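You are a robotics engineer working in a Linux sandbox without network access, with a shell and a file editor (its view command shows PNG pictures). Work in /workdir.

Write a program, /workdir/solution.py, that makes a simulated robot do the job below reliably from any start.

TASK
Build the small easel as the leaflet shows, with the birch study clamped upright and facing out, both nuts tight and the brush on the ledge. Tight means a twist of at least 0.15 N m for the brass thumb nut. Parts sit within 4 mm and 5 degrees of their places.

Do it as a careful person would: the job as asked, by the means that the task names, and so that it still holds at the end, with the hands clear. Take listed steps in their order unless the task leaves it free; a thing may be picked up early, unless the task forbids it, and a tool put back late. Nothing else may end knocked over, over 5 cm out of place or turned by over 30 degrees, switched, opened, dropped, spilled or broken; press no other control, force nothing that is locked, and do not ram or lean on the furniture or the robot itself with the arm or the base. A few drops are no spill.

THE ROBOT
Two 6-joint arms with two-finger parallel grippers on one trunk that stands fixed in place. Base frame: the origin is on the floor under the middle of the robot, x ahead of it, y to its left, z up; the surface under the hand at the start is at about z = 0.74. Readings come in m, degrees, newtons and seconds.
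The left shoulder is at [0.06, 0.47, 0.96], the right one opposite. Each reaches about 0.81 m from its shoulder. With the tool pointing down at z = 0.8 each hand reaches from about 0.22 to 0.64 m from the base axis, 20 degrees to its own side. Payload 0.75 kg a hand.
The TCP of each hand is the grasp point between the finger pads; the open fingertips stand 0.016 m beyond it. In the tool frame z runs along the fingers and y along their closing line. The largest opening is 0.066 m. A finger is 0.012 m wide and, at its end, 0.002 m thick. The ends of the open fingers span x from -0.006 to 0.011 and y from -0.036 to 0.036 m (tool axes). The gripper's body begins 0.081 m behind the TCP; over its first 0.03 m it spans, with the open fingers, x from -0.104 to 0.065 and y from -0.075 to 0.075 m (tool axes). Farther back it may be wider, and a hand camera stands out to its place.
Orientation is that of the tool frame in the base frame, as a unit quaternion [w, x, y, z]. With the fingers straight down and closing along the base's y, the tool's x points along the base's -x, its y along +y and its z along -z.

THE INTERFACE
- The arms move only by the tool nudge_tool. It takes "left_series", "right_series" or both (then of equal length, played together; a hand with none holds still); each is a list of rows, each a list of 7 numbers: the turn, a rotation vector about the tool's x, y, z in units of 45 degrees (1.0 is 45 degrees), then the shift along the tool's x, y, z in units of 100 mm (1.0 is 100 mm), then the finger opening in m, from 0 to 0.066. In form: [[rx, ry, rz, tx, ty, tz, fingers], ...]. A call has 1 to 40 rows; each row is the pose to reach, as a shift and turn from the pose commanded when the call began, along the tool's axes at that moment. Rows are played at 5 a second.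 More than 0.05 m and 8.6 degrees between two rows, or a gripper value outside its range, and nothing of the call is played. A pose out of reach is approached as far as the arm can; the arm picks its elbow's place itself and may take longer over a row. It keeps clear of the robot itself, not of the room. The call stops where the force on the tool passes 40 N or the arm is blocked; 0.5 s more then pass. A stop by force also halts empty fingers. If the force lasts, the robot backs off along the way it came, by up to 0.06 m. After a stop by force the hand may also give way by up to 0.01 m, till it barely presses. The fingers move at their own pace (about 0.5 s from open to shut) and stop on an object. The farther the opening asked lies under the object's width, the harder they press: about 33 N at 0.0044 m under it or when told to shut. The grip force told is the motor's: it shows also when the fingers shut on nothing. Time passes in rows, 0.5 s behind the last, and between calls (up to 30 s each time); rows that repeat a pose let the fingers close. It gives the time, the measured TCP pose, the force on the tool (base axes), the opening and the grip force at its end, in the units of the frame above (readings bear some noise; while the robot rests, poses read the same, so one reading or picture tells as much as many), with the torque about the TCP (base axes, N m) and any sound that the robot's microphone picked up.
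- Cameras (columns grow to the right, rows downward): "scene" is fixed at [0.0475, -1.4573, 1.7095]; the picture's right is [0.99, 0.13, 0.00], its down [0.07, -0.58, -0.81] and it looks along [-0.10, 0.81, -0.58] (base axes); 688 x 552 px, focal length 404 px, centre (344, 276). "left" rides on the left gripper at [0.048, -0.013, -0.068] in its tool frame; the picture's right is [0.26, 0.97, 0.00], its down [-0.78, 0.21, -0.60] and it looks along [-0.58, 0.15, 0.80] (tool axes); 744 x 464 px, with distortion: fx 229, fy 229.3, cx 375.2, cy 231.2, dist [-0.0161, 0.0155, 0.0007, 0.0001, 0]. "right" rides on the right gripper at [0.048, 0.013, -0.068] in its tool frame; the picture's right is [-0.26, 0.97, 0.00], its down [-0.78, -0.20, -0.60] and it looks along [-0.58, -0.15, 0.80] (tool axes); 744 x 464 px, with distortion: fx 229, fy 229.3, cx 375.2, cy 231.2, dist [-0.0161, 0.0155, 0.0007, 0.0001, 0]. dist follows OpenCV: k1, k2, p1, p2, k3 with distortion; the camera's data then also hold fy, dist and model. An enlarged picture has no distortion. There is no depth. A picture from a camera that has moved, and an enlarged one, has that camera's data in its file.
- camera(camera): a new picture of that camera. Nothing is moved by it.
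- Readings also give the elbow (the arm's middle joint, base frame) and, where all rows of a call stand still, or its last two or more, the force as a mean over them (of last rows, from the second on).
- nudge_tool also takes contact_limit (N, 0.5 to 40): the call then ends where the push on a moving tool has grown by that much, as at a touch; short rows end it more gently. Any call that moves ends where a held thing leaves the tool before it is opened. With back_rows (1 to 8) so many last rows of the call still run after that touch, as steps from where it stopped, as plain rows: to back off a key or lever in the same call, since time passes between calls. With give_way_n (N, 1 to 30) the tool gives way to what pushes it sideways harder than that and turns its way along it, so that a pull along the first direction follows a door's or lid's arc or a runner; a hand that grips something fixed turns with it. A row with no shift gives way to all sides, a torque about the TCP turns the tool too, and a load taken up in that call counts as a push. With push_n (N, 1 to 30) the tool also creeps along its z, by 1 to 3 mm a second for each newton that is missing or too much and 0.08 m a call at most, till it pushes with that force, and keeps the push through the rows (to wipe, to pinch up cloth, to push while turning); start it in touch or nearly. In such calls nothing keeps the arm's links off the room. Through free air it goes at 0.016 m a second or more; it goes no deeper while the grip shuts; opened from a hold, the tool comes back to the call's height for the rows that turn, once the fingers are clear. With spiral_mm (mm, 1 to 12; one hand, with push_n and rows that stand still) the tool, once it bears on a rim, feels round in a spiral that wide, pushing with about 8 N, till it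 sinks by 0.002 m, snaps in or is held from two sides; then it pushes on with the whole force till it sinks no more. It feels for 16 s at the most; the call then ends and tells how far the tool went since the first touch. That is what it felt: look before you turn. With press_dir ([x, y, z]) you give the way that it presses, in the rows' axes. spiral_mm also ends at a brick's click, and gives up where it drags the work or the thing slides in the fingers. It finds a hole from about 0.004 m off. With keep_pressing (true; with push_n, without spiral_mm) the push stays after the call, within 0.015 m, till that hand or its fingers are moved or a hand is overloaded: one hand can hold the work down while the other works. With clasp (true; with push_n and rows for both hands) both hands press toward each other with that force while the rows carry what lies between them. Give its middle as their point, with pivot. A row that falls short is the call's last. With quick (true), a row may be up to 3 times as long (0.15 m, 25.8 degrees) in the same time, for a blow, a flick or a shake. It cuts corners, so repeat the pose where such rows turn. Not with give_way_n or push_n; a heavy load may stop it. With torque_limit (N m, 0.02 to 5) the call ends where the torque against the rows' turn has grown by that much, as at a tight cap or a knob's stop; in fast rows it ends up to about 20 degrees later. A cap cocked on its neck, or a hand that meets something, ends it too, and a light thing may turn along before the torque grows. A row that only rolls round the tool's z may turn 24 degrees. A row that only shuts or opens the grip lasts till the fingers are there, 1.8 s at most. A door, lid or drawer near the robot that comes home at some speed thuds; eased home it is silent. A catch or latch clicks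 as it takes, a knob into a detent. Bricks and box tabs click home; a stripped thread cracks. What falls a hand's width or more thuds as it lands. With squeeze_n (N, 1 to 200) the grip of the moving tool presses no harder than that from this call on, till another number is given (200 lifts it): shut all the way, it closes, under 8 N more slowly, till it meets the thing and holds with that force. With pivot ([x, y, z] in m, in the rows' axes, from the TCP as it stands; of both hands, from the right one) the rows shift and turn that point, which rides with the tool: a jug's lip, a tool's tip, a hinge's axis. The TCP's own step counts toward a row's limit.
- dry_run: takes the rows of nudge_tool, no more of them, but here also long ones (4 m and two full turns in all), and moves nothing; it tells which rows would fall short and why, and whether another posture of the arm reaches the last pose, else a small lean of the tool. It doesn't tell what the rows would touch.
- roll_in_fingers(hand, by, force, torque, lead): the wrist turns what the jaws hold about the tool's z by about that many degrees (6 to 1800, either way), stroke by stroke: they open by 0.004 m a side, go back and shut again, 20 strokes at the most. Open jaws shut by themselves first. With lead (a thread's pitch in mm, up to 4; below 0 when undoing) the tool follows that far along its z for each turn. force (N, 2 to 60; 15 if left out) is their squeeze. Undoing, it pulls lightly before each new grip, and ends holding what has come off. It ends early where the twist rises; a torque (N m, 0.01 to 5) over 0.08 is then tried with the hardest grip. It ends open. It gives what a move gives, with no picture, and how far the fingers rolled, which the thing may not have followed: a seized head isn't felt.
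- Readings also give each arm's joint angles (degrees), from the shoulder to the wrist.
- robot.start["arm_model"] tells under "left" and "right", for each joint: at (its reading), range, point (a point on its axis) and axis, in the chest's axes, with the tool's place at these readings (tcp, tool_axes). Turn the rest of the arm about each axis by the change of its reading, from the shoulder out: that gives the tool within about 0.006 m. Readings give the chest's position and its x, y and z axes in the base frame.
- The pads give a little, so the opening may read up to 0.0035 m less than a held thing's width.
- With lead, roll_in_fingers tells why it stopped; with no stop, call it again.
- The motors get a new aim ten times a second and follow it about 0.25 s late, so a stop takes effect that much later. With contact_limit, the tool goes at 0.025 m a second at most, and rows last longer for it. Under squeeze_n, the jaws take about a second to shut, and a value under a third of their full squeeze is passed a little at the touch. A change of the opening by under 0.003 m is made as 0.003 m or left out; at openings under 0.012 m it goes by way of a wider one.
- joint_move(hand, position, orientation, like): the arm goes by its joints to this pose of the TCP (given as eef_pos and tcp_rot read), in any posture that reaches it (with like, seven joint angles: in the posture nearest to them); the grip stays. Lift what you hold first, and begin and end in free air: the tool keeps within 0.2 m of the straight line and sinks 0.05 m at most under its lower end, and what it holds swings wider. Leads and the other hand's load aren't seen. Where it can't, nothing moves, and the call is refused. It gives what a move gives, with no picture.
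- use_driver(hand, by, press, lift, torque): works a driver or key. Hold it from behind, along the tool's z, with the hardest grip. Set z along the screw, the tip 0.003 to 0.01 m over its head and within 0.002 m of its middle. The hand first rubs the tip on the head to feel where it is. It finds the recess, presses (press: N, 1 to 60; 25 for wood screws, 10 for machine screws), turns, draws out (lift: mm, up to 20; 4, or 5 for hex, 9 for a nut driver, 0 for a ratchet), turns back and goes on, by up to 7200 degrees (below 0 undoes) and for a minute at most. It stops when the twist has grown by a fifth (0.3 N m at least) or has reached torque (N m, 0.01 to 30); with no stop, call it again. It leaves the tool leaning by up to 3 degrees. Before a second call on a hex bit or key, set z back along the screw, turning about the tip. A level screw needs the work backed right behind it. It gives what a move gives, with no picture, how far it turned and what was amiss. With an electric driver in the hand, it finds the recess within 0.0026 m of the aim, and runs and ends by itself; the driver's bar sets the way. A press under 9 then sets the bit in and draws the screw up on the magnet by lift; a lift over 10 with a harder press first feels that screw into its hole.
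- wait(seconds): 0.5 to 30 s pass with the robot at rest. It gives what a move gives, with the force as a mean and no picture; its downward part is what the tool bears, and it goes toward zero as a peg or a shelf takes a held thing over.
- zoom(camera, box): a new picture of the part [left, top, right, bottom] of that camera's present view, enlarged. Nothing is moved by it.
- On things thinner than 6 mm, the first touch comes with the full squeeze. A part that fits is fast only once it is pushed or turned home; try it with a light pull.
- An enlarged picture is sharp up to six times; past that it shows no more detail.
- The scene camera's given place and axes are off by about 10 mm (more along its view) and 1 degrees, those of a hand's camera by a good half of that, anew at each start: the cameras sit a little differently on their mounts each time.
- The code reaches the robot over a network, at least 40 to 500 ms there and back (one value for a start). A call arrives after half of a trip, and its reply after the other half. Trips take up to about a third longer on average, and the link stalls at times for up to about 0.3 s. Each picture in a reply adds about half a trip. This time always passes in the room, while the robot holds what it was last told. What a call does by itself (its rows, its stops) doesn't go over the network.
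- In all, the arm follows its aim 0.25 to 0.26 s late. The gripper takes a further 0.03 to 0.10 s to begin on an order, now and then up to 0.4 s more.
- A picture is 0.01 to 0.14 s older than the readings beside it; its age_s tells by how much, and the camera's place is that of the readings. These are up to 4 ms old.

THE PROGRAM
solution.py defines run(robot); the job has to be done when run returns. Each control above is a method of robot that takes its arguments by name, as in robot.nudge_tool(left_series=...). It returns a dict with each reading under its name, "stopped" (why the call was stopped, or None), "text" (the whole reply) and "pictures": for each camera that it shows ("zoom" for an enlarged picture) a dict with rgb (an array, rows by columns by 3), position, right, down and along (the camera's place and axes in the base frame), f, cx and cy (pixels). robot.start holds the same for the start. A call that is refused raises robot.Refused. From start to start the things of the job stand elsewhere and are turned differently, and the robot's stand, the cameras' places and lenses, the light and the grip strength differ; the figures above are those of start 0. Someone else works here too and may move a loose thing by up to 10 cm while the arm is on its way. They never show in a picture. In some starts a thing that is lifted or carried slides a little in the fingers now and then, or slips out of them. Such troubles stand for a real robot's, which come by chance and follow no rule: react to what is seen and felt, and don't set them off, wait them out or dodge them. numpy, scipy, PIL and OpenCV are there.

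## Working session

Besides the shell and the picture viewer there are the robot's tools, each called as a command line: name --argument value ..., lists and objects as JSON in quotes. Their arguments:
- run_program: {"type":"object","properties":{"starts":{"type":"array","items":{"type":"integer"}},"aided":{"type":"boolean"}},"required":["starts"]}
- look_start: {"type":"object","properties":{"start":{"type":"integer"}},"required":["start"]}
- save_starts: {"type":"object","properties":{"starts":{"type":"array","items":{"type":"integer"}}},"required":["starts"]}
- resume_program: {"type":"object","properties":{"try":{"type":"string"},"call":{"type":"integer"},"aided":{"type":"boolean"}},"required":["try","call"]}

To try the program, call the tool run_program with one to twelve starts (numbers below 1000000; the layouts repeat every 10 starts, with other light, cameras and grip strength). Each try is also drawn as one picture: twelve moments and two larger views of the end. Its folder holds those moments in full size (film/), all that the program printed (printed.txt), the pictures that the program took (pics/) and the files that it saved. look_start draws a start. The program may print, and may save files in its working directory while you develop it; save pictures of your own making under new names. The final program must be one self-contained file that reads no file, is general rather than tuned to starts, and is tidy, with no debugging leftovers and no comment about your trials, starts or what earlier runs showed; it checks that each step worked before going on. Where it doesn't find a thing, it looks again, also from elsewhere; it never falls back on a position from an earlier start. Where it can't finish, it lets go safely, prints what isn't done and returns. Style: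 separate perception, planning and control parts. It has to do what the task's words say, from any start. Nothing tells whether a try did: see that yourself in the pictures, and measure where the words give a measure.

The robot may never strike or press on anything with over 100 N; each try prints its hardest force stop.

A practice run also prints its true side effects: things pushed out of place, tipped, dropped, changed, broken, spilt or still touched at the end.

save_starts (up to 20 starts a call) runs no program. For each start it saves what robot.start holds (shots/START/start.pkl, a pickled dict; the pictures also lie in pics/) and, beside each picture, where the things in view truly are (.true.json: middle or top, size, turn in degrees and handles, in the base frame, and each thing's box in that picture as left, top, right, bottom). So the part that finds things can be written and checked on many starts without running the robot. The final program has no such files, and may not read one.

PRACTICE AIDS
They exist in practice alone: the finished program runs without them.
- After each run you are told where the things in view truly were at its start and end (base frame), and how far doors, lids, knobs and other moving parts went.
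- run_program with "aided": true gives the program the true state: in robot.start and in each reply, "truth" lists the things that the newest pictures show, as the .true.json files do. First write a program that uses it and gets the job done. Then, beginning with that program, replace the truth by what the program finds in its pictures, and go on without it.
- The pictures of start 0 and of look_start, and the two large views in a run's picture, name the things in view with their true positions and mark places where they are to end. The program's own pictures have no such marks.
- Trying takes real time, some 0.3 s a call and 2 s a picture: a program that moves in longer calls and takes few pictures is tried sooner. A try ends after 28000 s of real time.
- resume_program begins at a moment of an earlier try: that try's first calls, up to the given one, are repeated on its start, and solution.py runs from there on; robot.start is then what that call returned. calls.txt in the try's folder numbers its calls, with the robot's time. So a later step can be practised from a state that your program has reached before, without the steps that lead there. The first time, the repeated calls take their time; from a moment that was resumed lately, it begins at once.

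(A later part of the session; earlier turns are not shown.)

```bash
cd /workdir; cat src/a_*.py src/b_*.py src/c_*.py
```

```text
import collections
import functools
import itertools

import cv2
import numpy as np
from scipy.sparse.csgraph import dijkstra
from scipy.spatial.transform import Rotation

# ============================================================================
# GEOMETRY. Lengths are in metres and angles in degrees. A pose is a 4 x 4
# matrix. A twist is (shift, rotation vector in radians) in the pose's own axes.
# ============================================================================

EX, EY, EZ = np.eye(3)


def unit(v):
    v = np.asarray(v, float)
    return v / np.maximum(np.linalg.norm(v, axis=-1, keepdims=True), 1e-12)


def shift(x=0.0, y=0.0, z=0.0):
    m = np.eye(4)
    m[:3, 3] = x, y, z
    return m


def pose(rotation, position):
    m = np.eye(4)
    m[:3, :3], m[:3, 3] = rotation[:3, :3], position
    return m


def skew(v):
    return np.array([[0, -v[2], v[1]], [v[2], 0, -v[0]], [-v[1], v[0], 0.0]])


def turn(vector):
    """The pose that turns by a rotation vector."""
    m = np.eye(4)
    m[:3, :3] = cv2.Rodrigues(np.radians(np.asarray(vector, float)))[0]
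    return m


def rx(angle):
    return turn(EX * angle)


def ry(angle):
    return turn(EY * angle)


def rz(angle):
    return turn(EZ * angle)


def turn_of(m):
    """The rotation vector of a pose."""
    return Rotation.from_matrix(m[:3, :3]).as_rotvec(degrees=True)


def inv(m):
    return np.linalg.inv(m)


def apply(m, points):
    return np.asarray(points, float) @ m[:3, :3].T + m[:3, 3]


def apply_each(stack, point):
    return stack[..., :3, :3] @ point + stack[..., :3, 3]


def from_twist(twist):
    return pose(turn(np.degrees(twist[3:])), twist[:3])


def to_twist(m):
    return np.r_[m[:3, 3], np.radians(turn_of(m))]


def adjoint(m):
    """Carries a twist from the axes of m into those of its parent."""
    a = np.zeros((6, 6))
    a[:3, :3] = a[3:, 3:] = m[:3, :3]
    a[:3, 3:] = skew(m[:3, 3]) @ m[:3, :3]
    return a


def poses(rotations, positions):
    """A stack of poses."""
    m = np.tile(np.eye(4), (len(rotations), 1, 1))
    m[:, :3, :3], m[:, :3, 3] = rotations, positions
    return m


def spread(millimetres, degrees):
    """Covariance of a twist from standard deviations (one or three of each)."""
    return np.diag(np.r_[np.ones(3) * millimetres / 1000, np.radians(np.ones(3) * degrees)] ** 2)


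def angle_between(a, b):
    return float(np.degrees(np.arccos(np.clip(unit(a) @ unit(b), -1, 1))))


def apart(a, b):
    """Distance and angle between two poses."""
    cosine = (np.trace(a[:3, :3].T @ b[:3, :3]) - 1) / 2
    return float(np.linalg.norm(a[:3, 3] - b[:3, 3])), float(np.degrees(np.arccos(np.clip(cosine, -1, 1))))


def blend(a, b, share):
    """The pose part of the way from a to b."""
    return pose(a @ turn(turn_of(inv(a) @ b) * share), a[:3, 3] + (b - a)[:3, 3] * share)


def heading(m):
    return float(np.degrees(np.arctan2(m[1, 0], m[0, 0])))


def wrap(angle):
    return (angle + 180.0) % 360.0 - 180.0


# ============================================================================
# SHAPES of the easel's parts and of the robot's hand
# ============================================================================


class Shape:
    """Convex solids, and points along their edges. Builders take millimetres."""

    def __init__(self, material, pitch=1.5):
        self.material, self.pitch = material, pitch / 1000
        self.solids, self.rows, self.frames, self.halves = [], [], [], []

    def line(self, frame, a, b, first, second, radius=0.0, side=0, slack=0.12):
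        """An edge between two faces' normals, or one side (1 or -1) of a round rod."""
        a, b = apply(frame, np.array([a, b]) / 1000)
        first, second = np.array([first, second]) @ frame[:3, :3].T
        count = max(1, int(np.linalg.norm(b - a) / self.pitch - 0.5))
        inset = 0 if side else radius / 1000 * (first + second) / (1 + first @ second)
        points = a - inset + (b - a) * ((np.arange(count) + 1.0) / (count + 1))[:, None]
        facts = np.r_[unit(b - a), first, second, radius / 1000, side, (slack + 0.12 * radius * (not side)) / 1000]
        self.rows.append(np.c_[points, np.tile(facts, (count, 1)), np.arange(count)])

    def solid(self, frame, corners, normals, inset):
        """Adds a solid that hides what lies behind it, and the block round it that can collide."""
        low, high = corners.min(axis=0) / 1000, corners.max(axis=0) / 1000
        self.frames.append(frame @ shift(*(low + high) / 2))
        self.halves.append((high - low) / 2)
        corners, normals = apply(frame, corners / 1000), np.vstack([normals, -EZ, EZ]) @ frame[:3, :3].T
        planes = np.c_[normals, (corners @ normals.T).max(axis=0) - inset / 1000]
        self.solids.append((planes, self.frames[-1][:3, 3], np.linalg.norm(self.halves[-1])))

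    def loft(self, sections, frame=np.eye(4), radius=0.3, edges=True, slack=0.12, ends=(True, True)):
        """A convex solid through rectangles (z, x0, x1, y0, y1)."""
        rings = np.array([[(x0, y0, z), (x1, y0, z), (x1, y1, z), (x0, y1, z)] for z, x0, x1, y0, y1 in sections], float)
        faces = unit(np.cross(np.roll(rings, -1, axis=1)[:-1] - rings[:-1], rings[1:] - rings[:-1]))
        self.solid(frame, rings.reshape(-1, 3), faces.reshape(-1, 3), 0.25 + 0.45 * radius)
        if edges:
            layers = np.vstack([[[-EZ] * 4], faces, [[EZ] * 4]])
            for level, ring in enumerate(rings):
                for k in range(4):
                    if (level == 0 and ends[0]) or (level == len(rings) - 1 and ends[1]):
                        self.line(frame, ring[k], ring[(k + 1) % 4], layers[level, k], layers[level + 1, k], radius, 0, slack)
                    if level:
                        self.line(frame, rings[level - 1, k], ring[k], layers[level, k], layers[level, k - 1], radius, 0, slack)
        return self

    def box(self, x, y, z, **options):
        return self.loft([(z[0], *x, *y), (z[1], *x, *y)], **options)

    def rim(self, outline, z, up, frame=np.eye(4), hole=True, slack=0.12):
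        """The rim of a hole, or of a disc, in a face that looks up (1) or down (-1)."""
        start = len(self.rows)
        for a, b in zip(outline, np.roll(outline, -1, axis=0)):
            wall = unit([b[1] - a[1], a[0] - b[0], 0]) * (-1 if hole else 1)
            self.line(frame, [*a, z], [*b, z], EZ * up, wall, slack=slack)
        if len(outline) > 4:
            arcs = np.array_split(np.vstack(self.rows[start:]), 4)
            self.rows[start:] = [np.c_[arc[:, :-1], np.arange(len(arc))] for arc in arcs]
        return self

    def rod(self, profile, frame=np.eye(4), edges=True, slack=0.15):
        """A round solid through circles (z, radius)."""
        around = np.c_[circle(1, 12), np.zeros(12)]
        for (z0, r0), (z1, r1) in zip(profile, profile[1:]):
            self.solid(frame, np.vstack([around * min(r0, r1) + EZ * z for z in (z0, z1)]), around, 0.3 + 0.05 * min(r0, r1))
            for side in (1, -1) if edges else ():
                self.line(frame, (0, 0, z0), (0, 0, z1), EX, EY, r0, side, slack)
                row = self.rows[-1]
                row[:, 12] = np.linspace(r0, r1, len(row) + 2)[1:-1] / 1000
        return self

    def done(self):
        """Drops the edge points at which two solids join, and packs the rest."""
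        rows = np.vstack(self.rows) if self.rows else np.zeros((0, 16))
        edge = np.repeat(np.arange(len(self.rows)), [len(row) for row in self.rows]).astype(int)
        keep = np.ones(len(rows), bool)
        for out, back in ((rows[:, 6:9], rows[:, 9:12]), (rows[:, 9:12], rows[:, 6:9])):
            probe = rows[:, :3] + out * (rows[:, 12:13] + 0.0015) - back * 0.001
            for planes, _, _ in self.solids:
                inside = (probe @ planes[:, :3].T < planes[:, 3]).all(axis=1)
                own = ((rows[:, :3] - (out + back) * 0.001) @ planes[:, :3].T < planes[:, 3]).all(axis=1)
                keep &= ~inside | own | (rows[:, 13] != 0)
        self.frames, self.halves = np.array(self.frames), np.array(self.halves)
        signs = np.array(list(itertools.product((-1, 1), repeat=3)))
        self.corners = np.array([apply(frame, signs * half) for frame, half in zip(self.frames, self.halves)])
        low, high = self.corners.min(axis=(0, 1)), self.corners.max(axis=(0, 1))
        self.centre, self.size = (low + high) / 2, high - low
        rows, self.edge = rows[keep], edge[keep]
        self.point, self.direction, self.first, self.second = np.split(rows[:, :12], 4, axis=1)
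        self.radius, self.side, self.slack, self.rank = rows[:, 12], rows[:, 13], rows[:, 14], rows[:, 15].astype(int)
        return self

    def spread(self, millimetres, degrees, axes=np.eye(4)):
        """Covariance of a twist that is given about the shape's centre, in the axes of a rotation."""
        carry = adjoint(pose(axes, self.centre))
        return carry @ spread(millimetres, degrees) @ carry.T

    def solids_at(self, place, grow=0.0):
        result = []
        for planes, centre, radius in self.solids:
            normals = planes[:, :3] @ place[:3, :3].T
            result.append((np.c_[normals, planes[:, 3] + normals @ place[:3, 3] + grow], apply(place, centre), radius + 2 * grow))
        return result

    def contour(self, eye):
        """Seen from eye: the edge points, their outward sides, which are silhouettes, which show."""
        sight = unit(eye - self.point)
        first, second = (np.einsum("ij,ij->i", sight, normal) for normal in (self.first, self.second))
        round_rod = self.side != 0
        against_air = (np.minimum(first, second) < 0.03) | round_rod
        across, middle = unit(np.cross(sight, self.direction)), unit(self.first + self.second)
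        sign = np.where(round_rod, self.side, np.sign(np.einsum("ij,ij->i", across, middle)))
        outward = np.where(against_air[:, None], across * sign[:, None], middle)
        seen = (np.maximum(first, second) > 0.08) | round_rod
        seen &= np.abs(np.einsum("ij,ij->i", sight, self.direction)) < 0.97
        if self.material in ("finger", "board"):
            seen &= against_air
        return self.point + outward * self.radius[:, None], outward, against_air, seen


def rectangle(x, y, half_x, half_y):
    return np.array([(-1, -1), (1, -1), (1, 1), (-1, 1)]) * (half_x, half_y) + (x, y)


def circle(radius, count, y=0.0):
    angles = np.arange(count) * 2 * np.pi / count
    return np.c_[np.cos(angles) * radius, np.sin(angles) * radius + y]


def span(half, middle=0.0):
    return middle - half, middle + half


LEAN = 10.9
SOCKETS = shift(-0.0253, 0, 0.0427) @ ry(LEAN)
SOCKET_DEPTH, POST_GAP = 0.030, 0.070
BOARD_HALF = np.array([0.175, 0.370])
TABLE_TOP, BOARD_THICKNESS = 0.740, 0.011
BOARD_TOP = TABLE_TOP + BOARD_THICKNESS
IN_FRONT = shift(0.49, 0, BOARD_TOP)
BOARD_FROM_BASE, HOLDER, RESTS = shift(-0.017), shift(0.135, -0.255), shift(-0.145)
STANDS = {"study": [HOLDER], "brush": [RESTS @ shift(z=0.014), RESTS @ shift(z=0.014) @ rz(180)]}
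POSTS_ACROSS = (-70, 0, 70)


def base_shape():
    shape = Shape("wood")
    for y in (107, -107):
        shape.box(span(92.3), span(12, y), (3, 29), radius=1.3, ends=(False, True)).box(span(80), span(4, y), (0, 3), edges=False)
    shape.box(span(17), span(95), (-35, 0), frame=SOCKETS).box((61, 84.5), span(96), (6.8, 24.8), ends=(False, True))
    for y in POSTS_ACROSS:
        shape.rim(rectangle(0, y, 8.35, 9.4), 0, 1, SOCKETS)
    return shape.done()


def post_shape(material, length, chamfer, inset):
    sections = [(0, inset), (chamfer, 0), (length - 5, 0), (length, 3)]
    return Shape(material).loft([(z, *span(8 - less), *span(9 - less)) for z, less in sections])


def ledge_shape():
    shape = Shape("wood").box((-42.8, 15.1), span(105), (0, 13.5))
    for x in ((-42.8, -39.6), (-24.9, -21.9)):
        shape.box(x, span(105), (11.5, 20.5), ends=(False, True))
    for y in POSTS_ACROSS:
        shape.rim(rectangle(0, y, 8.8, 9.8), 13.5, 1).rim(rectangle(0, y, 8.8, 9.8), 0, -1)
    return shape.done()


def study_shape():
    picture = rectangle(0, 0, 56.15, 83.6)
    return Shape("any").box(span(6), span(90), (0, 125)).rim(picture, 0, 1, shift(-0.006, 0, 0.0625) @ ry(-90)).done()


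def clamp_shape():
    shape = Shape("wood").box(span(28), span(25), (0, 18.6))
    for frame in (np.eye(4), rz(180)):
        shape.loft([(-6.4, 26, 28, -25, 25), (2, 19.5, 28, -25, 25)], frame, ends=(True, False))
    return shape.rim(rectangle(0, 0, 8.55, 9.6), 18.6, 1).rim(rectangle(0, 0, 8.55, 9.6), 0, -1).done()


def rail_shape():
    shape = Shape("wood").box(span(15), span(90), (0, 14))
    for z, up in ((14, 1), (0, -1)):
        shape.rim(rectangle(0, 0, 8.8, 9.8), z, up).rim(circle(4.5, 16, 70), z, up).rim(circle(4.5, 16, -70), z, up)
    return shape.done()


def nut_shape():
    shape = Shape("brass", 0.8).rod([(4.6, 12.2), (15.4, 12.2)], slack=0.3).rod([(0, 7), (5.5, 7)])
    shape.rod([(15, 10), (16, 10)], edges=False)
    shape.rim(circle(11.5, 32), 16, 1, hole=False).rim(circle(12.2, 32), 4.6, -1, hole=False, slack=0.4)
    return shape.rim(circle(3.25, 12), 16, 1).rim(circle(7, 20), 0, -1, hole=False).rim(circle(3.25, 12), 0, -1).done()


def brush_shape():
    handle = [(-82, 2.2), (-70, 3.2), (-30, 5.3), (15, 5.4), (38, 4.3)]
    shape = Shape("teal").rod(handle, rx(-90), slack=0.3).rod([(38, 4.4), (85, 4.4)], rx(-90), edges=False)
    return shape.rim(circle(4.2, 12), 39, -1, rx(-90), hole=False, slack=0.5).done()


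def with_fittings(shape):
    """Adds the study's holder and the brush's rests, which stand on the board."""
    for side in (1, -1):
        for x in ((7, 21), (-21, -7)):
            shape.box(x, span(8, 60 * side), (0, 28), frame=HOLDER, edges=False)
        shape.box(span(13), span(4.5, 28.5 * side), (0, 17), frame=RESTS, edges=False)
    return shape.done()


def board_shape():
    return with_fittings(Shape("board", 4).box(*(span(1000 * half) for half in BOARD_HALF), (-1000 * BOARD_THICKNESS, 0)))


FITTINGS = with_fittings(Shape("wood"))
SHAPES = {
    "board": board_shape(), "base": base_shape(), "ledge": ledge_shape(), "study": study_shape(),
    "upright": post_shape("wood", 205, 3.1, 1.8).rod([(205, 2.7), (230.5, 2.7)]).rim(circle(2.2, 8), 231, 1, hole=False, slack=0.3).done(),
    "mast": post_shape("dark wood", 250, 5, 3).done(), "clamp": clamp_shape(), "rail": rail_shape(), "nut": nut_shape(), "brush": brush_shape(),
}
LOOSE_PARTS = ("study", "ledge", "mast", "upright 1", "upright 2", "rail", "clamp", "brush", "nut 1", "nut 2")
WAYS_TO_LIE = {
    "base": [np.eye(4)], "brush": [np.eye(4)], "rail": [np.eye(4), ry(90)], "nut": [np.eye(4), rx(180), rx(90)],
    "upright": [ry(90), ry(90) @ rz(90)], "mast": [ry(90), ry(90) @ rz(90)], "study": [np.eye(4), ry(90), ry(-90)],
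    "ledge": [np.eye(4), rx(180), ry(90), ry(-90)], "clamp": [np.eye(4), rx(180), rx(90), ry(90)],
}


def kind(name):
    """'upright 2' is of the kind 'upright'."""
    return name.split()[0]


def shape_of(name):
    return SHAPES[kind(name)]


def laid(name, rotation, x=0.0, y=0.0):
    """The pose of a part that lies on the board, turned so and with its middle at x, y."""
    corners = shape_of(name).corners @ rotation[:3, :3].T
    middle = rotation[:3, :3] @ shape_of(name).centre
    return pose(rotation, (x - middle[0], y - middle[1], BOARD_TOP - corners[..., 2].min()))


def middle_of(name, place):
    return apply(place, shape_of(name).centre)


SIDES = ("left", "right")
OTHER = {"left": "right", "right": "left"}
SHOULDERS = {"left": shift(0.06, 0.47, 0), "right": shift(0.06, -0.47, 0)}
MOUNTS = {"left": pose(turn([-31.2, -23.96, 72.41]), [0.0485, -0.0125, -0.0668]),
          "right": pose(turn([-25.71, -33.35, 100.82]), [0.0473, 0.0116, -0.0684])}
FINGER = [(-81, -21, 21, 6, 22), (-58, -27, 28, 6, 23), (-40, -23, 21, 5.5, 24), (-22, -15.4, 15.9, 3.8, 18.7), (16, -1.35, 8.55, -0.13, 1.5)]
FULLY_OPEN = 0.066
PINCH = np.array([0.003, 0, 0.014])


def finger_section(z, opening, sign, more=0.0):
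    x0, x1, y0, y1 = (np.interp(z, [row[0] for row in FINGER], [row[k] for row in FINGER]) for k in range(1, 5))
    return (z, x0 - more, x1 + more, *sorted((sign * (opening / 2 + y0 - min(more, 0.6)), sign * (opening / 2 + y1 + more))))


def finger_tips(opening):
    """The straight ends of both fingers, whose edges show how the camera is mounted."""
    shape = Shape("finger", 1)
    for sign in (1, -1):
        shape.loft([finger_section(z, 1000 * opening, sign) for z in (-22, 16)], radius=0, ends=(False, True))
    return shape.done()


@functools.lru_cache(maxsize=None)
def finger_shadows(millimetres):
    """Both fingers, a little enlarged, as they hide things from a camera."""
    shape = Shape("finger")
    for sign in (1, -1):
        for levels, more in (((-22, 16.8), 0.9), ((-36, -21), 1.5), ((-58, -33), 4), ((-81, -57), 4)):
            shape.loft([finger_section(z, millimetres, sign, more) for z in levels], radius=0, edges=False)
    return shape.box(span(24), span(75), (-100, -72), edges=False).done()


@functools.lru_cache(maxsize=None)
def finger_blocks(millimetres):
    """Both fingers in thin slices, as they collide."""
    shape, levels = Shape("finger"), (-81, -58, -44, -30, -17, -6, 2, 8, 13, 16)
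    for sign, pair in itertools.product((1, -1), zip(levels, levels[1:])):
        shape.loft([finger_section(z, millimetres, sign) for z in pair], edges=False)
    return shape.done()


def solid_boxes(*boxes):
    shape = Shape("robot")
    for x, y, z, *frame in boxes:
        shape.box(x, y, z, frame=frame[0] if frame else np.eye(4), edges=False)
    return shape.done()


def hand_shape(side):
    """The last block is the one that can meet the arm's own forearm."""
    return solid_boxes((span(22), span(75), (-100, -81)), (span(29), span(75), (-116, -100)), ((-45, 26), span(26), (-165, -105)),
                       (span(28), span(32), (-222, -160)), (span(10), span(10), (-28, -2), MOUNTS[side]),
                       ((20, 55), span(6, 1000 * MOUNTS[side][1, 3]), (-96, -80)), ((-70, -30), span(14), (-150, -118)),
                       (span(23), span(22), span(17), shift(-0.085, 0, -0.126) @ ry(25)))


HANDS = {side: hand_shape(side) for side in SIDES}
LINKS = {1: solid_boxes(((-30, 30), span(45), (0, 320)), ((0, 90), span(50), (270, 335))),
         2: solid_boxes((span(32), span(40), (-20, 300)))}
```

```bash
cd /workdir; cat src/d_*.py src/e_*.py src/f_*.py
```

```text
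# ============================================================================
# KINEMATICS of one arm: waist, shoulder, elbow, forearm roll, wrist, tool roll
# ============================================================================

UPPER_ARM, UPPER_ARM_KINK = float(np.hypot(0.3, 0.06)), float(np.degrees(np.arctan2(0.06, 0.3)))
FOREARM, HAND = 0.3, 0.1998
LOWEST = np.array([-110, -70, 22, -167, 12, -168.0])
HIGHEST = np.array([110, 66, 150, 167, 116, 168.0])
JOINT_AXIS = [2, 1, 1, 2, 1, 2]
MASSES = [(0.0, 0, 0, 0), (0.8, 0.01, 0, 0.21), (0.35, 0, 0, 0.1), (0.4, 0, 0, 0.25), (0.12, 0, 0, 0.04), (0.7, -0.012, 0, 0.105)]


def spin(axis, angles):
    """Rotation matrices about a coordinate axis."""
    cos, sin = np.cos(np.radians(angles)), np.sin(np.radians(angles))
    i, j = (axis + 1) % 3, (axis + 2) % 3
    m = np.zeros(np.shape(angles) + (3, 3))
    m[..., axis, axis], m[..., i, i], m[..., j, j], m[..., j, i], m[..., i, j] = 1, cos, cos, sin, -sin
    return m


class Linkage:
    """Angles and poses may be stacked along leading axes."""

    def __init__(self, root):
        self.root = root

    def frames(self, angles):
        """The poses of the six links, each on its joint's axis, and of the TCP."""
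        angles = np.asarray(angles, float)
        frames = np.tile(np.eye(4), angles.shape[:-1] + (7, 1, 1))
        rotation, position = self.root[:3, :3], self.root[:3, 3]
        for k, reach in enumerate([(0, 0, 0), (0.06, 0, 0.3), (0, 0, 0), (0, 0, FOREARM), (0, 0, 0), (0, 0, HAND)]):
            rotation = rotation @ spin(JOINT_AXIS[k], angles[..., k])
            frames[..., k, :3, :3], frames[..., k, :3, 3] = rotation, position
            position = position + rotation @ reach
        frames[..., 6, :3, :3], frames[..., 6, :3, 3] = rotation, position
        return frames

    def tool(self, angles):
        return self.frames(angles)[..., 6, :, :]

    def jacobian(self, angles):
        """The tool's twist for one radian of each joint."""
        frames = self.frames(angles)
        axes, back = frames[np.arange(6), :3, JOINT_AXIS], frames[6, :3, :3].T
        return np.vstack([back @ np.cross(axes, frames[6, :3, 3] - frames[:6, :3, 3]).T, back @ axes.T])

    def weight(self, angles, load=0.0, middle=np.zeros(3)):
        """The torque on each joint, in N m, of the links' weight and of a load with its middle in the tool's axes."""
        frames, masses = self.frames(angles), np.vstack([MASSES, np.r_[load, middle]])
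        pulls = np.outer(-9.8 * masses[:, 0], EZ)
        centres = np.einsum("kij,kj->ki", frames[:, :3, :3], masses[:, 1:]) + frames[:, :3, 3]
        moments, forces = (np.cumsum(part[::-1], axis=0)[:0:-1] for part in (np.cross(centres, pulls), pulls))
        return ((moments - np.cross(frames[:6, :3, 3], forces)) * frames[np.arange(6), :3, JOINT_AXIS]).sum(axis=1)

    def solve(self, tools):
        """The angles that give each pose; not-a-number where it is out of reach."""
        tools = inv(self.root) @ tools
        wrist = tools[..., :3, 3] - tools[..., :3, 2] * HAND
        far = np.linalg.norm(wrist, axis=-1)
        with np.errstate(invalid="ignore"):
            slope = np.degrees(np.arccos(wrist[..., 2] / far))
            lift = np.degrees(np.arccos((UPPER_ARM ** 2 + far ** 2 - FOREARM ** 2) / (2 * UPPER_ARM * far)))
            drop = np.degrees(np.arccos((FOREARM ** 2 + far ** 2 - UPPER_ARM ** 2) / (2 * FOREARM * far)))
        waist = np.degrees(np.arctan2(wrist[..., 1], wrist[..., 0]))
        rest = np.swapaxes(spin(2, waist) @ spin(1, slope + drop), -1, -2) @ tools[..., :3, :3]
        hand = [np.arctan2(rest[..., 1, 2], rest[..., 0, 2]), np.arccos(np.clip(rest[..., 2, 2], -1, 1)),
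                np.arctan2(rest[..., 2, 1], -rest[..., 2, 0])]
        angles = np.stack([waist, slope - lift - UPPER_ARM_KINK, drop + lift + UPPER_ARM_KINK, *np.degrees(hand)], axis=-1)
        return np.where(np.all((angles > LOWEST) & (angles < HIGHEST), axis=-1, keepdims=True), angles, np.nan)


ARM = Linkage(np.eye(4))


def strain(angles):
    """A cost that grows towards the joints' limits and is infinite out of reach."""
    room = np.minimum(angles - LOWEST, HIGHEST - angles) / [20, 15, 25, 30, 20, 25]
    return np.nan_to_num((np.clip(1 - room, 0, 1) ** 2).sum(axis=-1), nan=np.inf)


# ============================================================================
# PERCEPTION 1: fitting a shape's edges to a picture
# ============================================================================


def ramp(value, low, high):
    return np.clip((value - low) / (high - low), 0.0, 1.0)


class Picture:
    """An undistorted picture with its pinhole model."""

    def __init__(self, data, tint=(0.0, 0.0)):
        self.f, self.centre = float(data["f"]), np.array([data["cx"], data["cy"]], float) - 0.5
        self.rgb = cv2.GaussianBlur(np.ascontiguousarray(data["rgb"], np.float32), (0, 0), 0.7)
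        self.size = np.array(self.rgb.shape[1::-1])
        self.tint = np.array(tint, float)
        self.black = 0.25 * float(np.percentile(self.rgb[::4, ::4].max(axis=2), 90))

    def project(self, points):
        return points[..., :2] / np.maximum(points[..., 2:], 1e-4) * self.f + self.centre

    def contains(self, pixels, margin=0):
        return np.all((pixels >= margin) & (pixels <= self.size - 1 - margin), axis=-1)

    def sample(self, pixels):
        """Colours at a two-dimensional array of pixels."""
        return cv2.remap(self.rgb, pixels.astype(np.float32), None, cv2.INTER_LINEAR, borderMode=cv2.BORDER_REPLICATE)

    def hues(self, colours):
        """Warmth and greenness, both zero for the work board's grey."""
        red, green, blue = np.moveaxis(np.log(colours + 6.0), -1, 0)
        return red - blue - self.tint[0], green - (red + blue) / 2 - self.tint[1]

    def looks_like(self, material, colours):
        """How well colours suit a material, from 0 to 1."""
        warmth, greenness = self.hues(colours)
        lit = ramp(colours.max(axis=-1), 0.6 * self.black, 1.3 * self.black)
        if material == "wood":
            return ramp(warmth, 0.18, 0.36)
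        if material == "dark wood":
            return ramp(warmth, 0.1, 0.24)
        if material == "brass":
            return np.maximum(ramp(warmth, 0.2, 0.4), ramp(colours.min(axis=-1), 235, 250))
        if material == "teal":
            return ramp(-warmth, 0.2, 0.45) * ramp(greenness, 0.03, 0.15)
        if material == "board":
            return ramp(-np.abs(warmth), -0.25, -0.13) * ramp(-np.abs(greenness), -0.12, -0.07) * lit
        if material == "finger":
            return ramp(-colours.max(axis=-1), -2.4 * self.black, -1.4 * self.black) * ramp(-np.abs(warmth), -0.6, -0.4)
        if material == "robot":
            return (1 - lit) * ramp(-warmth, -0.45, -0.3)
        return np.ones_like(warmth)


def hidden(points, solids):
    """Which points (camera axes) lie behind one of the convex solids (planes, camera axes)."""
    result = np.zeros(len(points), bool)
    for planes, centre, radius in solids:
        along = np.clip(points @ centre / np.einsum("ij,ij->i", points, points), 0, 1)
        near = np.flatnonzero(~result & (np.linalg.norm(points * along[:, None] - centre, axis=1) < radius))
        if len(near):
            rate = points[near] @ planes[:, :3].T
            rate[np.abs(rate) < 1e-9] = 1e-9
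            reach = planes[:, 3] / rate
            enter = np.where(rate < 0, reach, 0.0).max(axis=1)
            leave = np.where(rate > 0, reach, 1.0).min(axis=1)
            result[near] = enter < leave
    return result


class Outline:
    """The edge points of a shape that a picture should show, at one pose of the shape."""

    def __init__(self, picture, shape, place, others=(), spacing=4.0):
        self.picture, self.shape = picture, shape
        eye = inv(place)[:3, 3]
        local, outward, against_air, seen = shape.contour(eye)
        points = apply(place, local)
        pixels = picture.project(points)
        ahead = picture.project(points + shape.direction @ place[:3, :3].T * 1e-4) - pixels
        pace = np.linalg.norm(ahead, axis=1) * shape.pitch / 1e-4
        stride = np.maximum(1, np.round(spacing / np.maximum(pace, 0.05))).astype(int)
        seen &= (points[:, 2] > 0.012) & picture.contains(pixels, 4) & (shape.rank % stride == stride // 2)
        index = np.flatnonzero(seen)
        index = index[~hidden(points[index], list(others) + shape.solids_at(place))]
        self.index, self.pixels, self.points = index, pixels[index], points[index]
        self.against_air, self.edge = against_air[index], shape.edge[index]
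        self.tangent = unit(ahead[index])
        normal = self.tangent[:, ::-1] * [1, -1]
        out = picture.project(self.points + outward[index] @ place[:3, :3].T * 1e-4) - self.pixels
        self.normal = normal * np.where(np.einsum("ij,ij->i", normal, out) < 0, -1, 1)[:, None]
        depth = self.points[:, 2:]
        slope = np.c_[self.normal, -np.einsum("ij,ij->i", self.normal, self.points[:, :2] / depth)]
        slope = (slope * picture.f / depth) @ place[:3, :3]
        self.jacobian = np.c_[slope, np.cross(local[index], slope)]
        self.scale = picture.f / depth[:, 0]

    def __len__(self):
        return len(self.index)

    def search(self, reach, keep=4):
        """Finds the best steps in colour within reach pixels across each point."""
        picture, offsets = self.picture, np.arange(-reach - 4, reach + 5)
        line = self.pixels[:, None] + offsets[None, :, None] * self.normal[:, None]
        colours = sum(picture.sample(line + s * self.tangent[:, None]) for s in (-1.5, 0, 1.5)) / 3
        change = colours[:, 2:] - colours[:, :-2]
        grey = change.mean(axis=2)
        size = np.sqrt(grey ** 2 + 1.5 * ((change - grey[..., None]) ** 2).sum(axis=2))
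        before, here, after = size[:, 2:-4], size[:, 3:-3], size[:, 4:-2]
        inner = (colours[:, 1:-7] + colours[:, 2:-6]) / 2
        outer = (colours[:, 6:-2] + colours[:, 7:-1]) / 2
        contrast = here / (colours[:, 4:-4].mean(axis=2) + 30)
        score = ramp(contrast, 0.02, 0.09) * (0.75 + 0.25 * ramp(contrast, 0.09, 0.3))
        score *= (here >= before) & (here > after) & picture.contains(line[:, 4:-4], 2)
        material = self.shape.material
        inside, outside = picture.looks_like(material, inner), picture.looks_like(material, outer)
        if material == "finger":
            score *= inside * ramp(outer.mean(axis=2) / (inner.mean(axis=2) + 3), 1.15, 1.6)
        elif material != "any":
            beyond = 0.1 if material == "board" else 0.55
            score *= inside * np.where(self.against_air[:, None], 1 - (1 - beyond) * outside, 0.4 + 0.6 * outside)
        if material not in ("finger", "any"):
            score *= 1 - 0.7 * picture.looks_like("robot", outer)
        fine = 0.5 * (before - after) / np.minimum(before - 2 * here + after, -1e-6)
        best = np.argsort(-score, axis=1)[:, :keep]
        self.offset = np.take_along_axis(offsets[4:-4] + np.clip(fine, -0.5, 0.5), best, axis=1)
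        self.score = np.take_along_axis(score, best, axis=1)
        return self

    def match(self, twist, tolerance):
        """For each point the nearest step's offset, and how well it agrees."""
        miss = self.offset - (self.jacobian @ twist)[:, None]
        width = np.hypot(tolerance, self.scale * self.shape.slack[self.index])[:, None]
        agree = self.score * np.exp(-0.5 * (miss / width) ** 2)
        best = agree.argmax(axis=1)[:, None]
        return np.take_along_axis(self.offset, best, axis=1)[:, 0], np.take_along_axis(agree, best, axis=1)[:, 0]

    def weights(self, agree):
        """Inverse variances; the points of one edge share its error."""
        count = np.bincount(self.edge, agree)[self.edge]
        shared = 0.25 ** 2 + (self.scale * self.shape.slack[self.index]) ** 2
        return agree / (0.5 ** 2 + count * shared)

    def guesses(self, root, reach, rng):
        """Twists that explain the steps well, drawn from the covariance root @ root.T."""
        basis, grid = self.jacobian @ root, np.arange(-reach, reach + 1)
        rows = np.arange(len(self))[:: max(1, len(self) // 160)]
        basis, miss = basis[rows], self.offset[rows, :, None] - grid
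        width = max(1.5, reach / 8)
        trials = rng.normal(size=(2500, 6)) * 1.2
        trials[0] = 0
        curvature = basis.T @ basis / len(rows)
        while True:
            table = (self.score[rows, :, None] * np.exp(-0.5 * (miss / width) ** 2)).max(axis=1)
            table[:, [0, -1]] = 0
            at = np.clip(np.rint(trials @ basis.T), -reach, reach).astype(int) + reach
            value = table[np.arange(len(rows)), at].mean(axis=1) - 0.004 * (trials ** 2).sum(axis=1)
            order = np.argsort(-value)[:300]
            moves, leaders = trials[order] @ basis.T, []
            free = np.ones(len(order), bool)
            while free.any() and len(leaders) < 12:
                first = np.flatnonzero(free)[0]
                leaders.append(trials[order[first]])
                free &= np.sqrt(((moves - moves[first]) ** 2).mean(axis=1)) > 1.5 * width
            if width <= 1.5:
                return [root @ leader for leader in leaders[:3]]
            step = np.linalg.cholesky(np.linalg.inv(np.eye(6) * 2 + curvature * 4 / width ** 2))
            noise = rng.normal(size=(len(leaders), 150, 6)) @ step.T
            noise[:, 0] = 0
            trials = (np.array(leaders)[:, None] + noise).reshape(-1, 6)
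            width = max(1.5, width * 0.65)


class Fit:
    """A shape's pose in a camera's axes, as the edges and a prior guess give it. quality is the share of the edges
    that were found, support that share for the worst-confirmed way of moving, and play how loosely they fix its middle."""

    def __init__(self, picture, shape, prior, covariance, others, start, tolerances):
        self.place, self.quality, self.count, self.value = start, 0.0, 0, -1.0
        stiffness = np.linalg.inv(covariance)
        for tolerance in tolerances:
            self.outline = outline = Outline(picture, shape, self.place, others)
            self.count = len(outline)
            if self.count < 6:
                return
            outline.search(int(3 + 2 * tolerance))
            back, twist = to_twist(inv(self.place) @ prior), np.zeros(6)
            for _ in range(4):
                offset, agree = outline.match(twist, tolerance)
                weighted = outline.jacobian.T * outline.weights(agree)
                self.information, pull = weighted @ outline.jacobian, weighted @ offset
                twist = np.linalg.solve(self.information + stiffness, pull + stiffness @ back)
            self.place = self.place @ from_twist(twist)
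            self.pull = pull - self.information @ twist
        self.agree = np.minimum(1.25 * outline.match(twist, 1.0)[1], 1)
        self.quality = float(np.average(self.agree, weights=np.bincount(outline.edge)[outline.edge] ** -0.4))
        self.value = self.quality - 0.003 * float((twist - back) @ stiffness @ (twist - back))
        weighted, floor = outline.jacobian.T * outline.weights(np.ones(self.count)), np.linalg.inv(shape.spread(1.5, 2))
        borne = (weighted * self.agree) @ outline.jacobian
        self.support = float(np.linalg.eigvals(np.linalg.solve(weighted @ outline.jacobian + floor, borne + floor)).real.min())
        about_centre = adjoint(shift(*-shape.centre))[:3]
        self.play = float(np.linalg.eigvalsh(about_centre @ np.linalg.inv(borne + floor / 25) @ about_centre.T)[-1] ** 0.5)


def fit_shape(picture, shape, prior, covariance, others=()):
    """The best Fit near the prior pose, or None where too little of the shape is in view."""
    outline = Outline(picture, shape, prior, others)
    if len(outline) < 8:
        return None
    covariance = covariance + spread(0.02, 0.005)
    root = np.linalg.cholesky(covariance)
    doubt = float(np.percentile(np.linalg.norm(outline.jacobian @ root, axis=1), 80))
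    if doubt < 1.2:
        fits = [Fit(picture, shape, prior, covariance, others, prior, (1.8, 0.9))]
    else:
        reach = int(min(3 * doubt + 4, 70))
        twists = outline.search(reach, keep=6).guesses(root, reach, np.random.default_rng(0))
        steps = (4.0, 2.5, 1.5, 0.9) if doubt > 5 else (2.5, 1.5, 0.9)
        fits = [Fit(picture, shape, prior, covariance, others, prior @ from_twist(t), steps) for t in twists]
    best = max(fits, key=lambda fit: fit.value * min(1.0, fit.count / (0.7 * len(outline))))
    return best if best.count >= 6 else None


# ============================================================================
# PERCEPTION 2: keeping track of the parts and of the arms' own errors
# ============================================================================

JOINT_ERROR = np.array([0.8, 0.8, 0.8, 2.0, 1.5, 2.0])
WOBBLE = spread(0.35, 0.08)
FIT_FLOOR = spread(0.12, 0.07)


class Tracker:
    """A Kalman filter over a tree of poses. Each arm is a chain of root, joints, tool (named by its side)
    and camera. A part hangs on the room, on the base or on the tool that holds it."""

    def __init__(self, chest):
        self.parent, self.local, self.slot, self.lever = {}, {}, {}, {}
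        self.covariance = np.zeros((0, 0))
        self.readings = {side: np.zeros(6) for side in SIDES}
        self.offsets = {side: np.zeros(6) for side in SIDES}
        self.opening = {side: FULLY_OPEN for side in SIDES}
        self.add("trunk", "room", shift(*chest), spread((0.1, 0.1, 8), 0.05))
        for side in SIDES:
            self.add(side + " root", "trunk", SHOULDERS[side], spread(3, 0.25))
            self.add(side + " joints", side + " root", np.eye(4), np.diag(np.radians(JOINT_ERROR) ** 2))
            self.add(side, side + " joints", np.eye(4), WOBBLE)
            self.add(side + " camera", side, MOUNTS[side], spread((3.5, 3.5, 6), 0.6))

    def add(self, name, parent, local, covariance):
        """Enters a pose, and forgets what was known of it."""
        if name not in self.slot:
            self.slot[name] = slice(len(self.covariance), len(self.covariance) + 6)
            self.covariance = np.pad(self.covariance, (0, 6))
        slot = self.slot[name]
        self.covariance[slot], self.covariance[:, slot] = 0, 0
        self.covariance[slot, slot] = covariance
        self.parent[name], self.local[name] = parent, local

    def forget(self, name):
        self.parent.pop(name, None)

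    def knows(self, name):
        return name in self.parent

    def parts(self):
        return [name for name in self.parent if kind(name) in SHAPES]

    def children(self, parent):
        return [name for name in self.parts() if self.parent[name] == parent]

    def held(self, side):
        return next(iter(self.children(side)), None)

    def place(self, name):
        return np.eye(4) if name == "room" else self.place(self.parent[name]) @ self.local[name]

    def angles(self, side):
        """The true joint angles."""
        return self.readings[side] + self.offsets[side]

    def linkage(self, side):
        return Linkage(self.place(side + " root"))

    def slope(self, name):
        """The twist of a pose for each error in the filter."""
        if name == "room":
            return np.zeros((6, len(self.covariance)))
        slope = adjoint(inv(self.local[name])) @ self.slope(self.parent[name])
        slope[:, self.slot[name]] += self.lever.get(name, np.eye(6))
        return slope

    def between(self, frame, name):
        """The pose of name in the axes of frame, and its slope."""
        relative = inv(self.place(frame)) @ self.place(name)
        return relative, self.slope(name) - adjoint(inv(relative)) @ self.slope(frame)

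    def belief(self, frame, name):
        """The pose of name in the axes of frame, and its covariance."""
        relative, slope = self.between(frame, name)
        return relative, slope @ self.covariance @ slope.T

    def attach(self, name, parent):
        self.local[name], slope = self.between(parent, name)
        change = np.eye(len(self.covariance))
        change[self.slot[name]] = slope
        self.parent[name], self.covariance = parent, change @ self.covariance @ change.T

    def loosen(self, name, covariance):
        self.covariance[self.slot[name], self.slot[name]] += covariance

    def moved(self, side, readings):
        """Takes new joint readings. The tool's small unexplained error fades as the arm moves on."""
        keep, slot = np.exp(-np.sqrt(np.abs(readings - self.readings[side]).max() / 25)), self.slot[side]
        self.covariance[slot] *= keep
        self.covariance[:, slot] *= keep
        self.loosen(side, (1 - keep ** 2) * WOBBLE)
        self.local[side], self.readings[side] = blend(np.eye(4), self.local[side], keep), readings
        self.bend(side)

    def bend(self, side):
        self.local[side + " joints"], self.lever[side + " joints"] = ARM.tool(self.angles(side)), ARM.jacobian(self.angles(side))

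    def step(self, change):
        for name in self.parent:
            if name in self.lever:
                self.offsets[kind(name)] += np.degrees(change[self.slot[name]])
                self.bend(kind(name))
            else:
                self.local[name] = self.local[name] @ from_twist(change[self.slot[name]])

    def correct(self, frame, name, place, information, pull=np.zeros(6)):
        """Takes a measurement of name in the axes of frame. Its cost for a twist t
        from place is t @ information @ t / 2 - pull @ t."""
        total = np.zeros(len(self.covariance))
        for _ in range(3):
            relative, slope = self.between(frame, name)
            miss = to_twist(inv(place) @ relative) - slope @ total
            gain = self.covariance @ slope.T @ np.linalg.inv(np.eye(6) + information @ slope @ self.covariance @ slope.T)
            change = gain @ (pull - information @ miss) - total
            self.step(change)
            total += change
        self.covariance = self.covariance - gain @ information @ slope @ self.covariance
        self.covariance = (self.covariance + self.covariance.T) / 2

    def take(self, frame, name, fit):
        """Takes a Fit, trusting it no further than FIT_FLOOR."""
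        soften = np.linalg.inv(np.eye(6) + fit.information @ FIT_FLOOR)
        self.correct(frame, name, fit.place, soften @ fit.information, soften @ fit.pull)

    def assume(self, frame, name, place, covariance, axes=np.eye(4)):
        """Takes it that name lies at place, within a covariance given in axes (a pose in those of name)."""
        back = adjoint(inv(axes))
        self.correct(frame, name, place, back.T @ np.linalg.inv(covariance) @ back)
```

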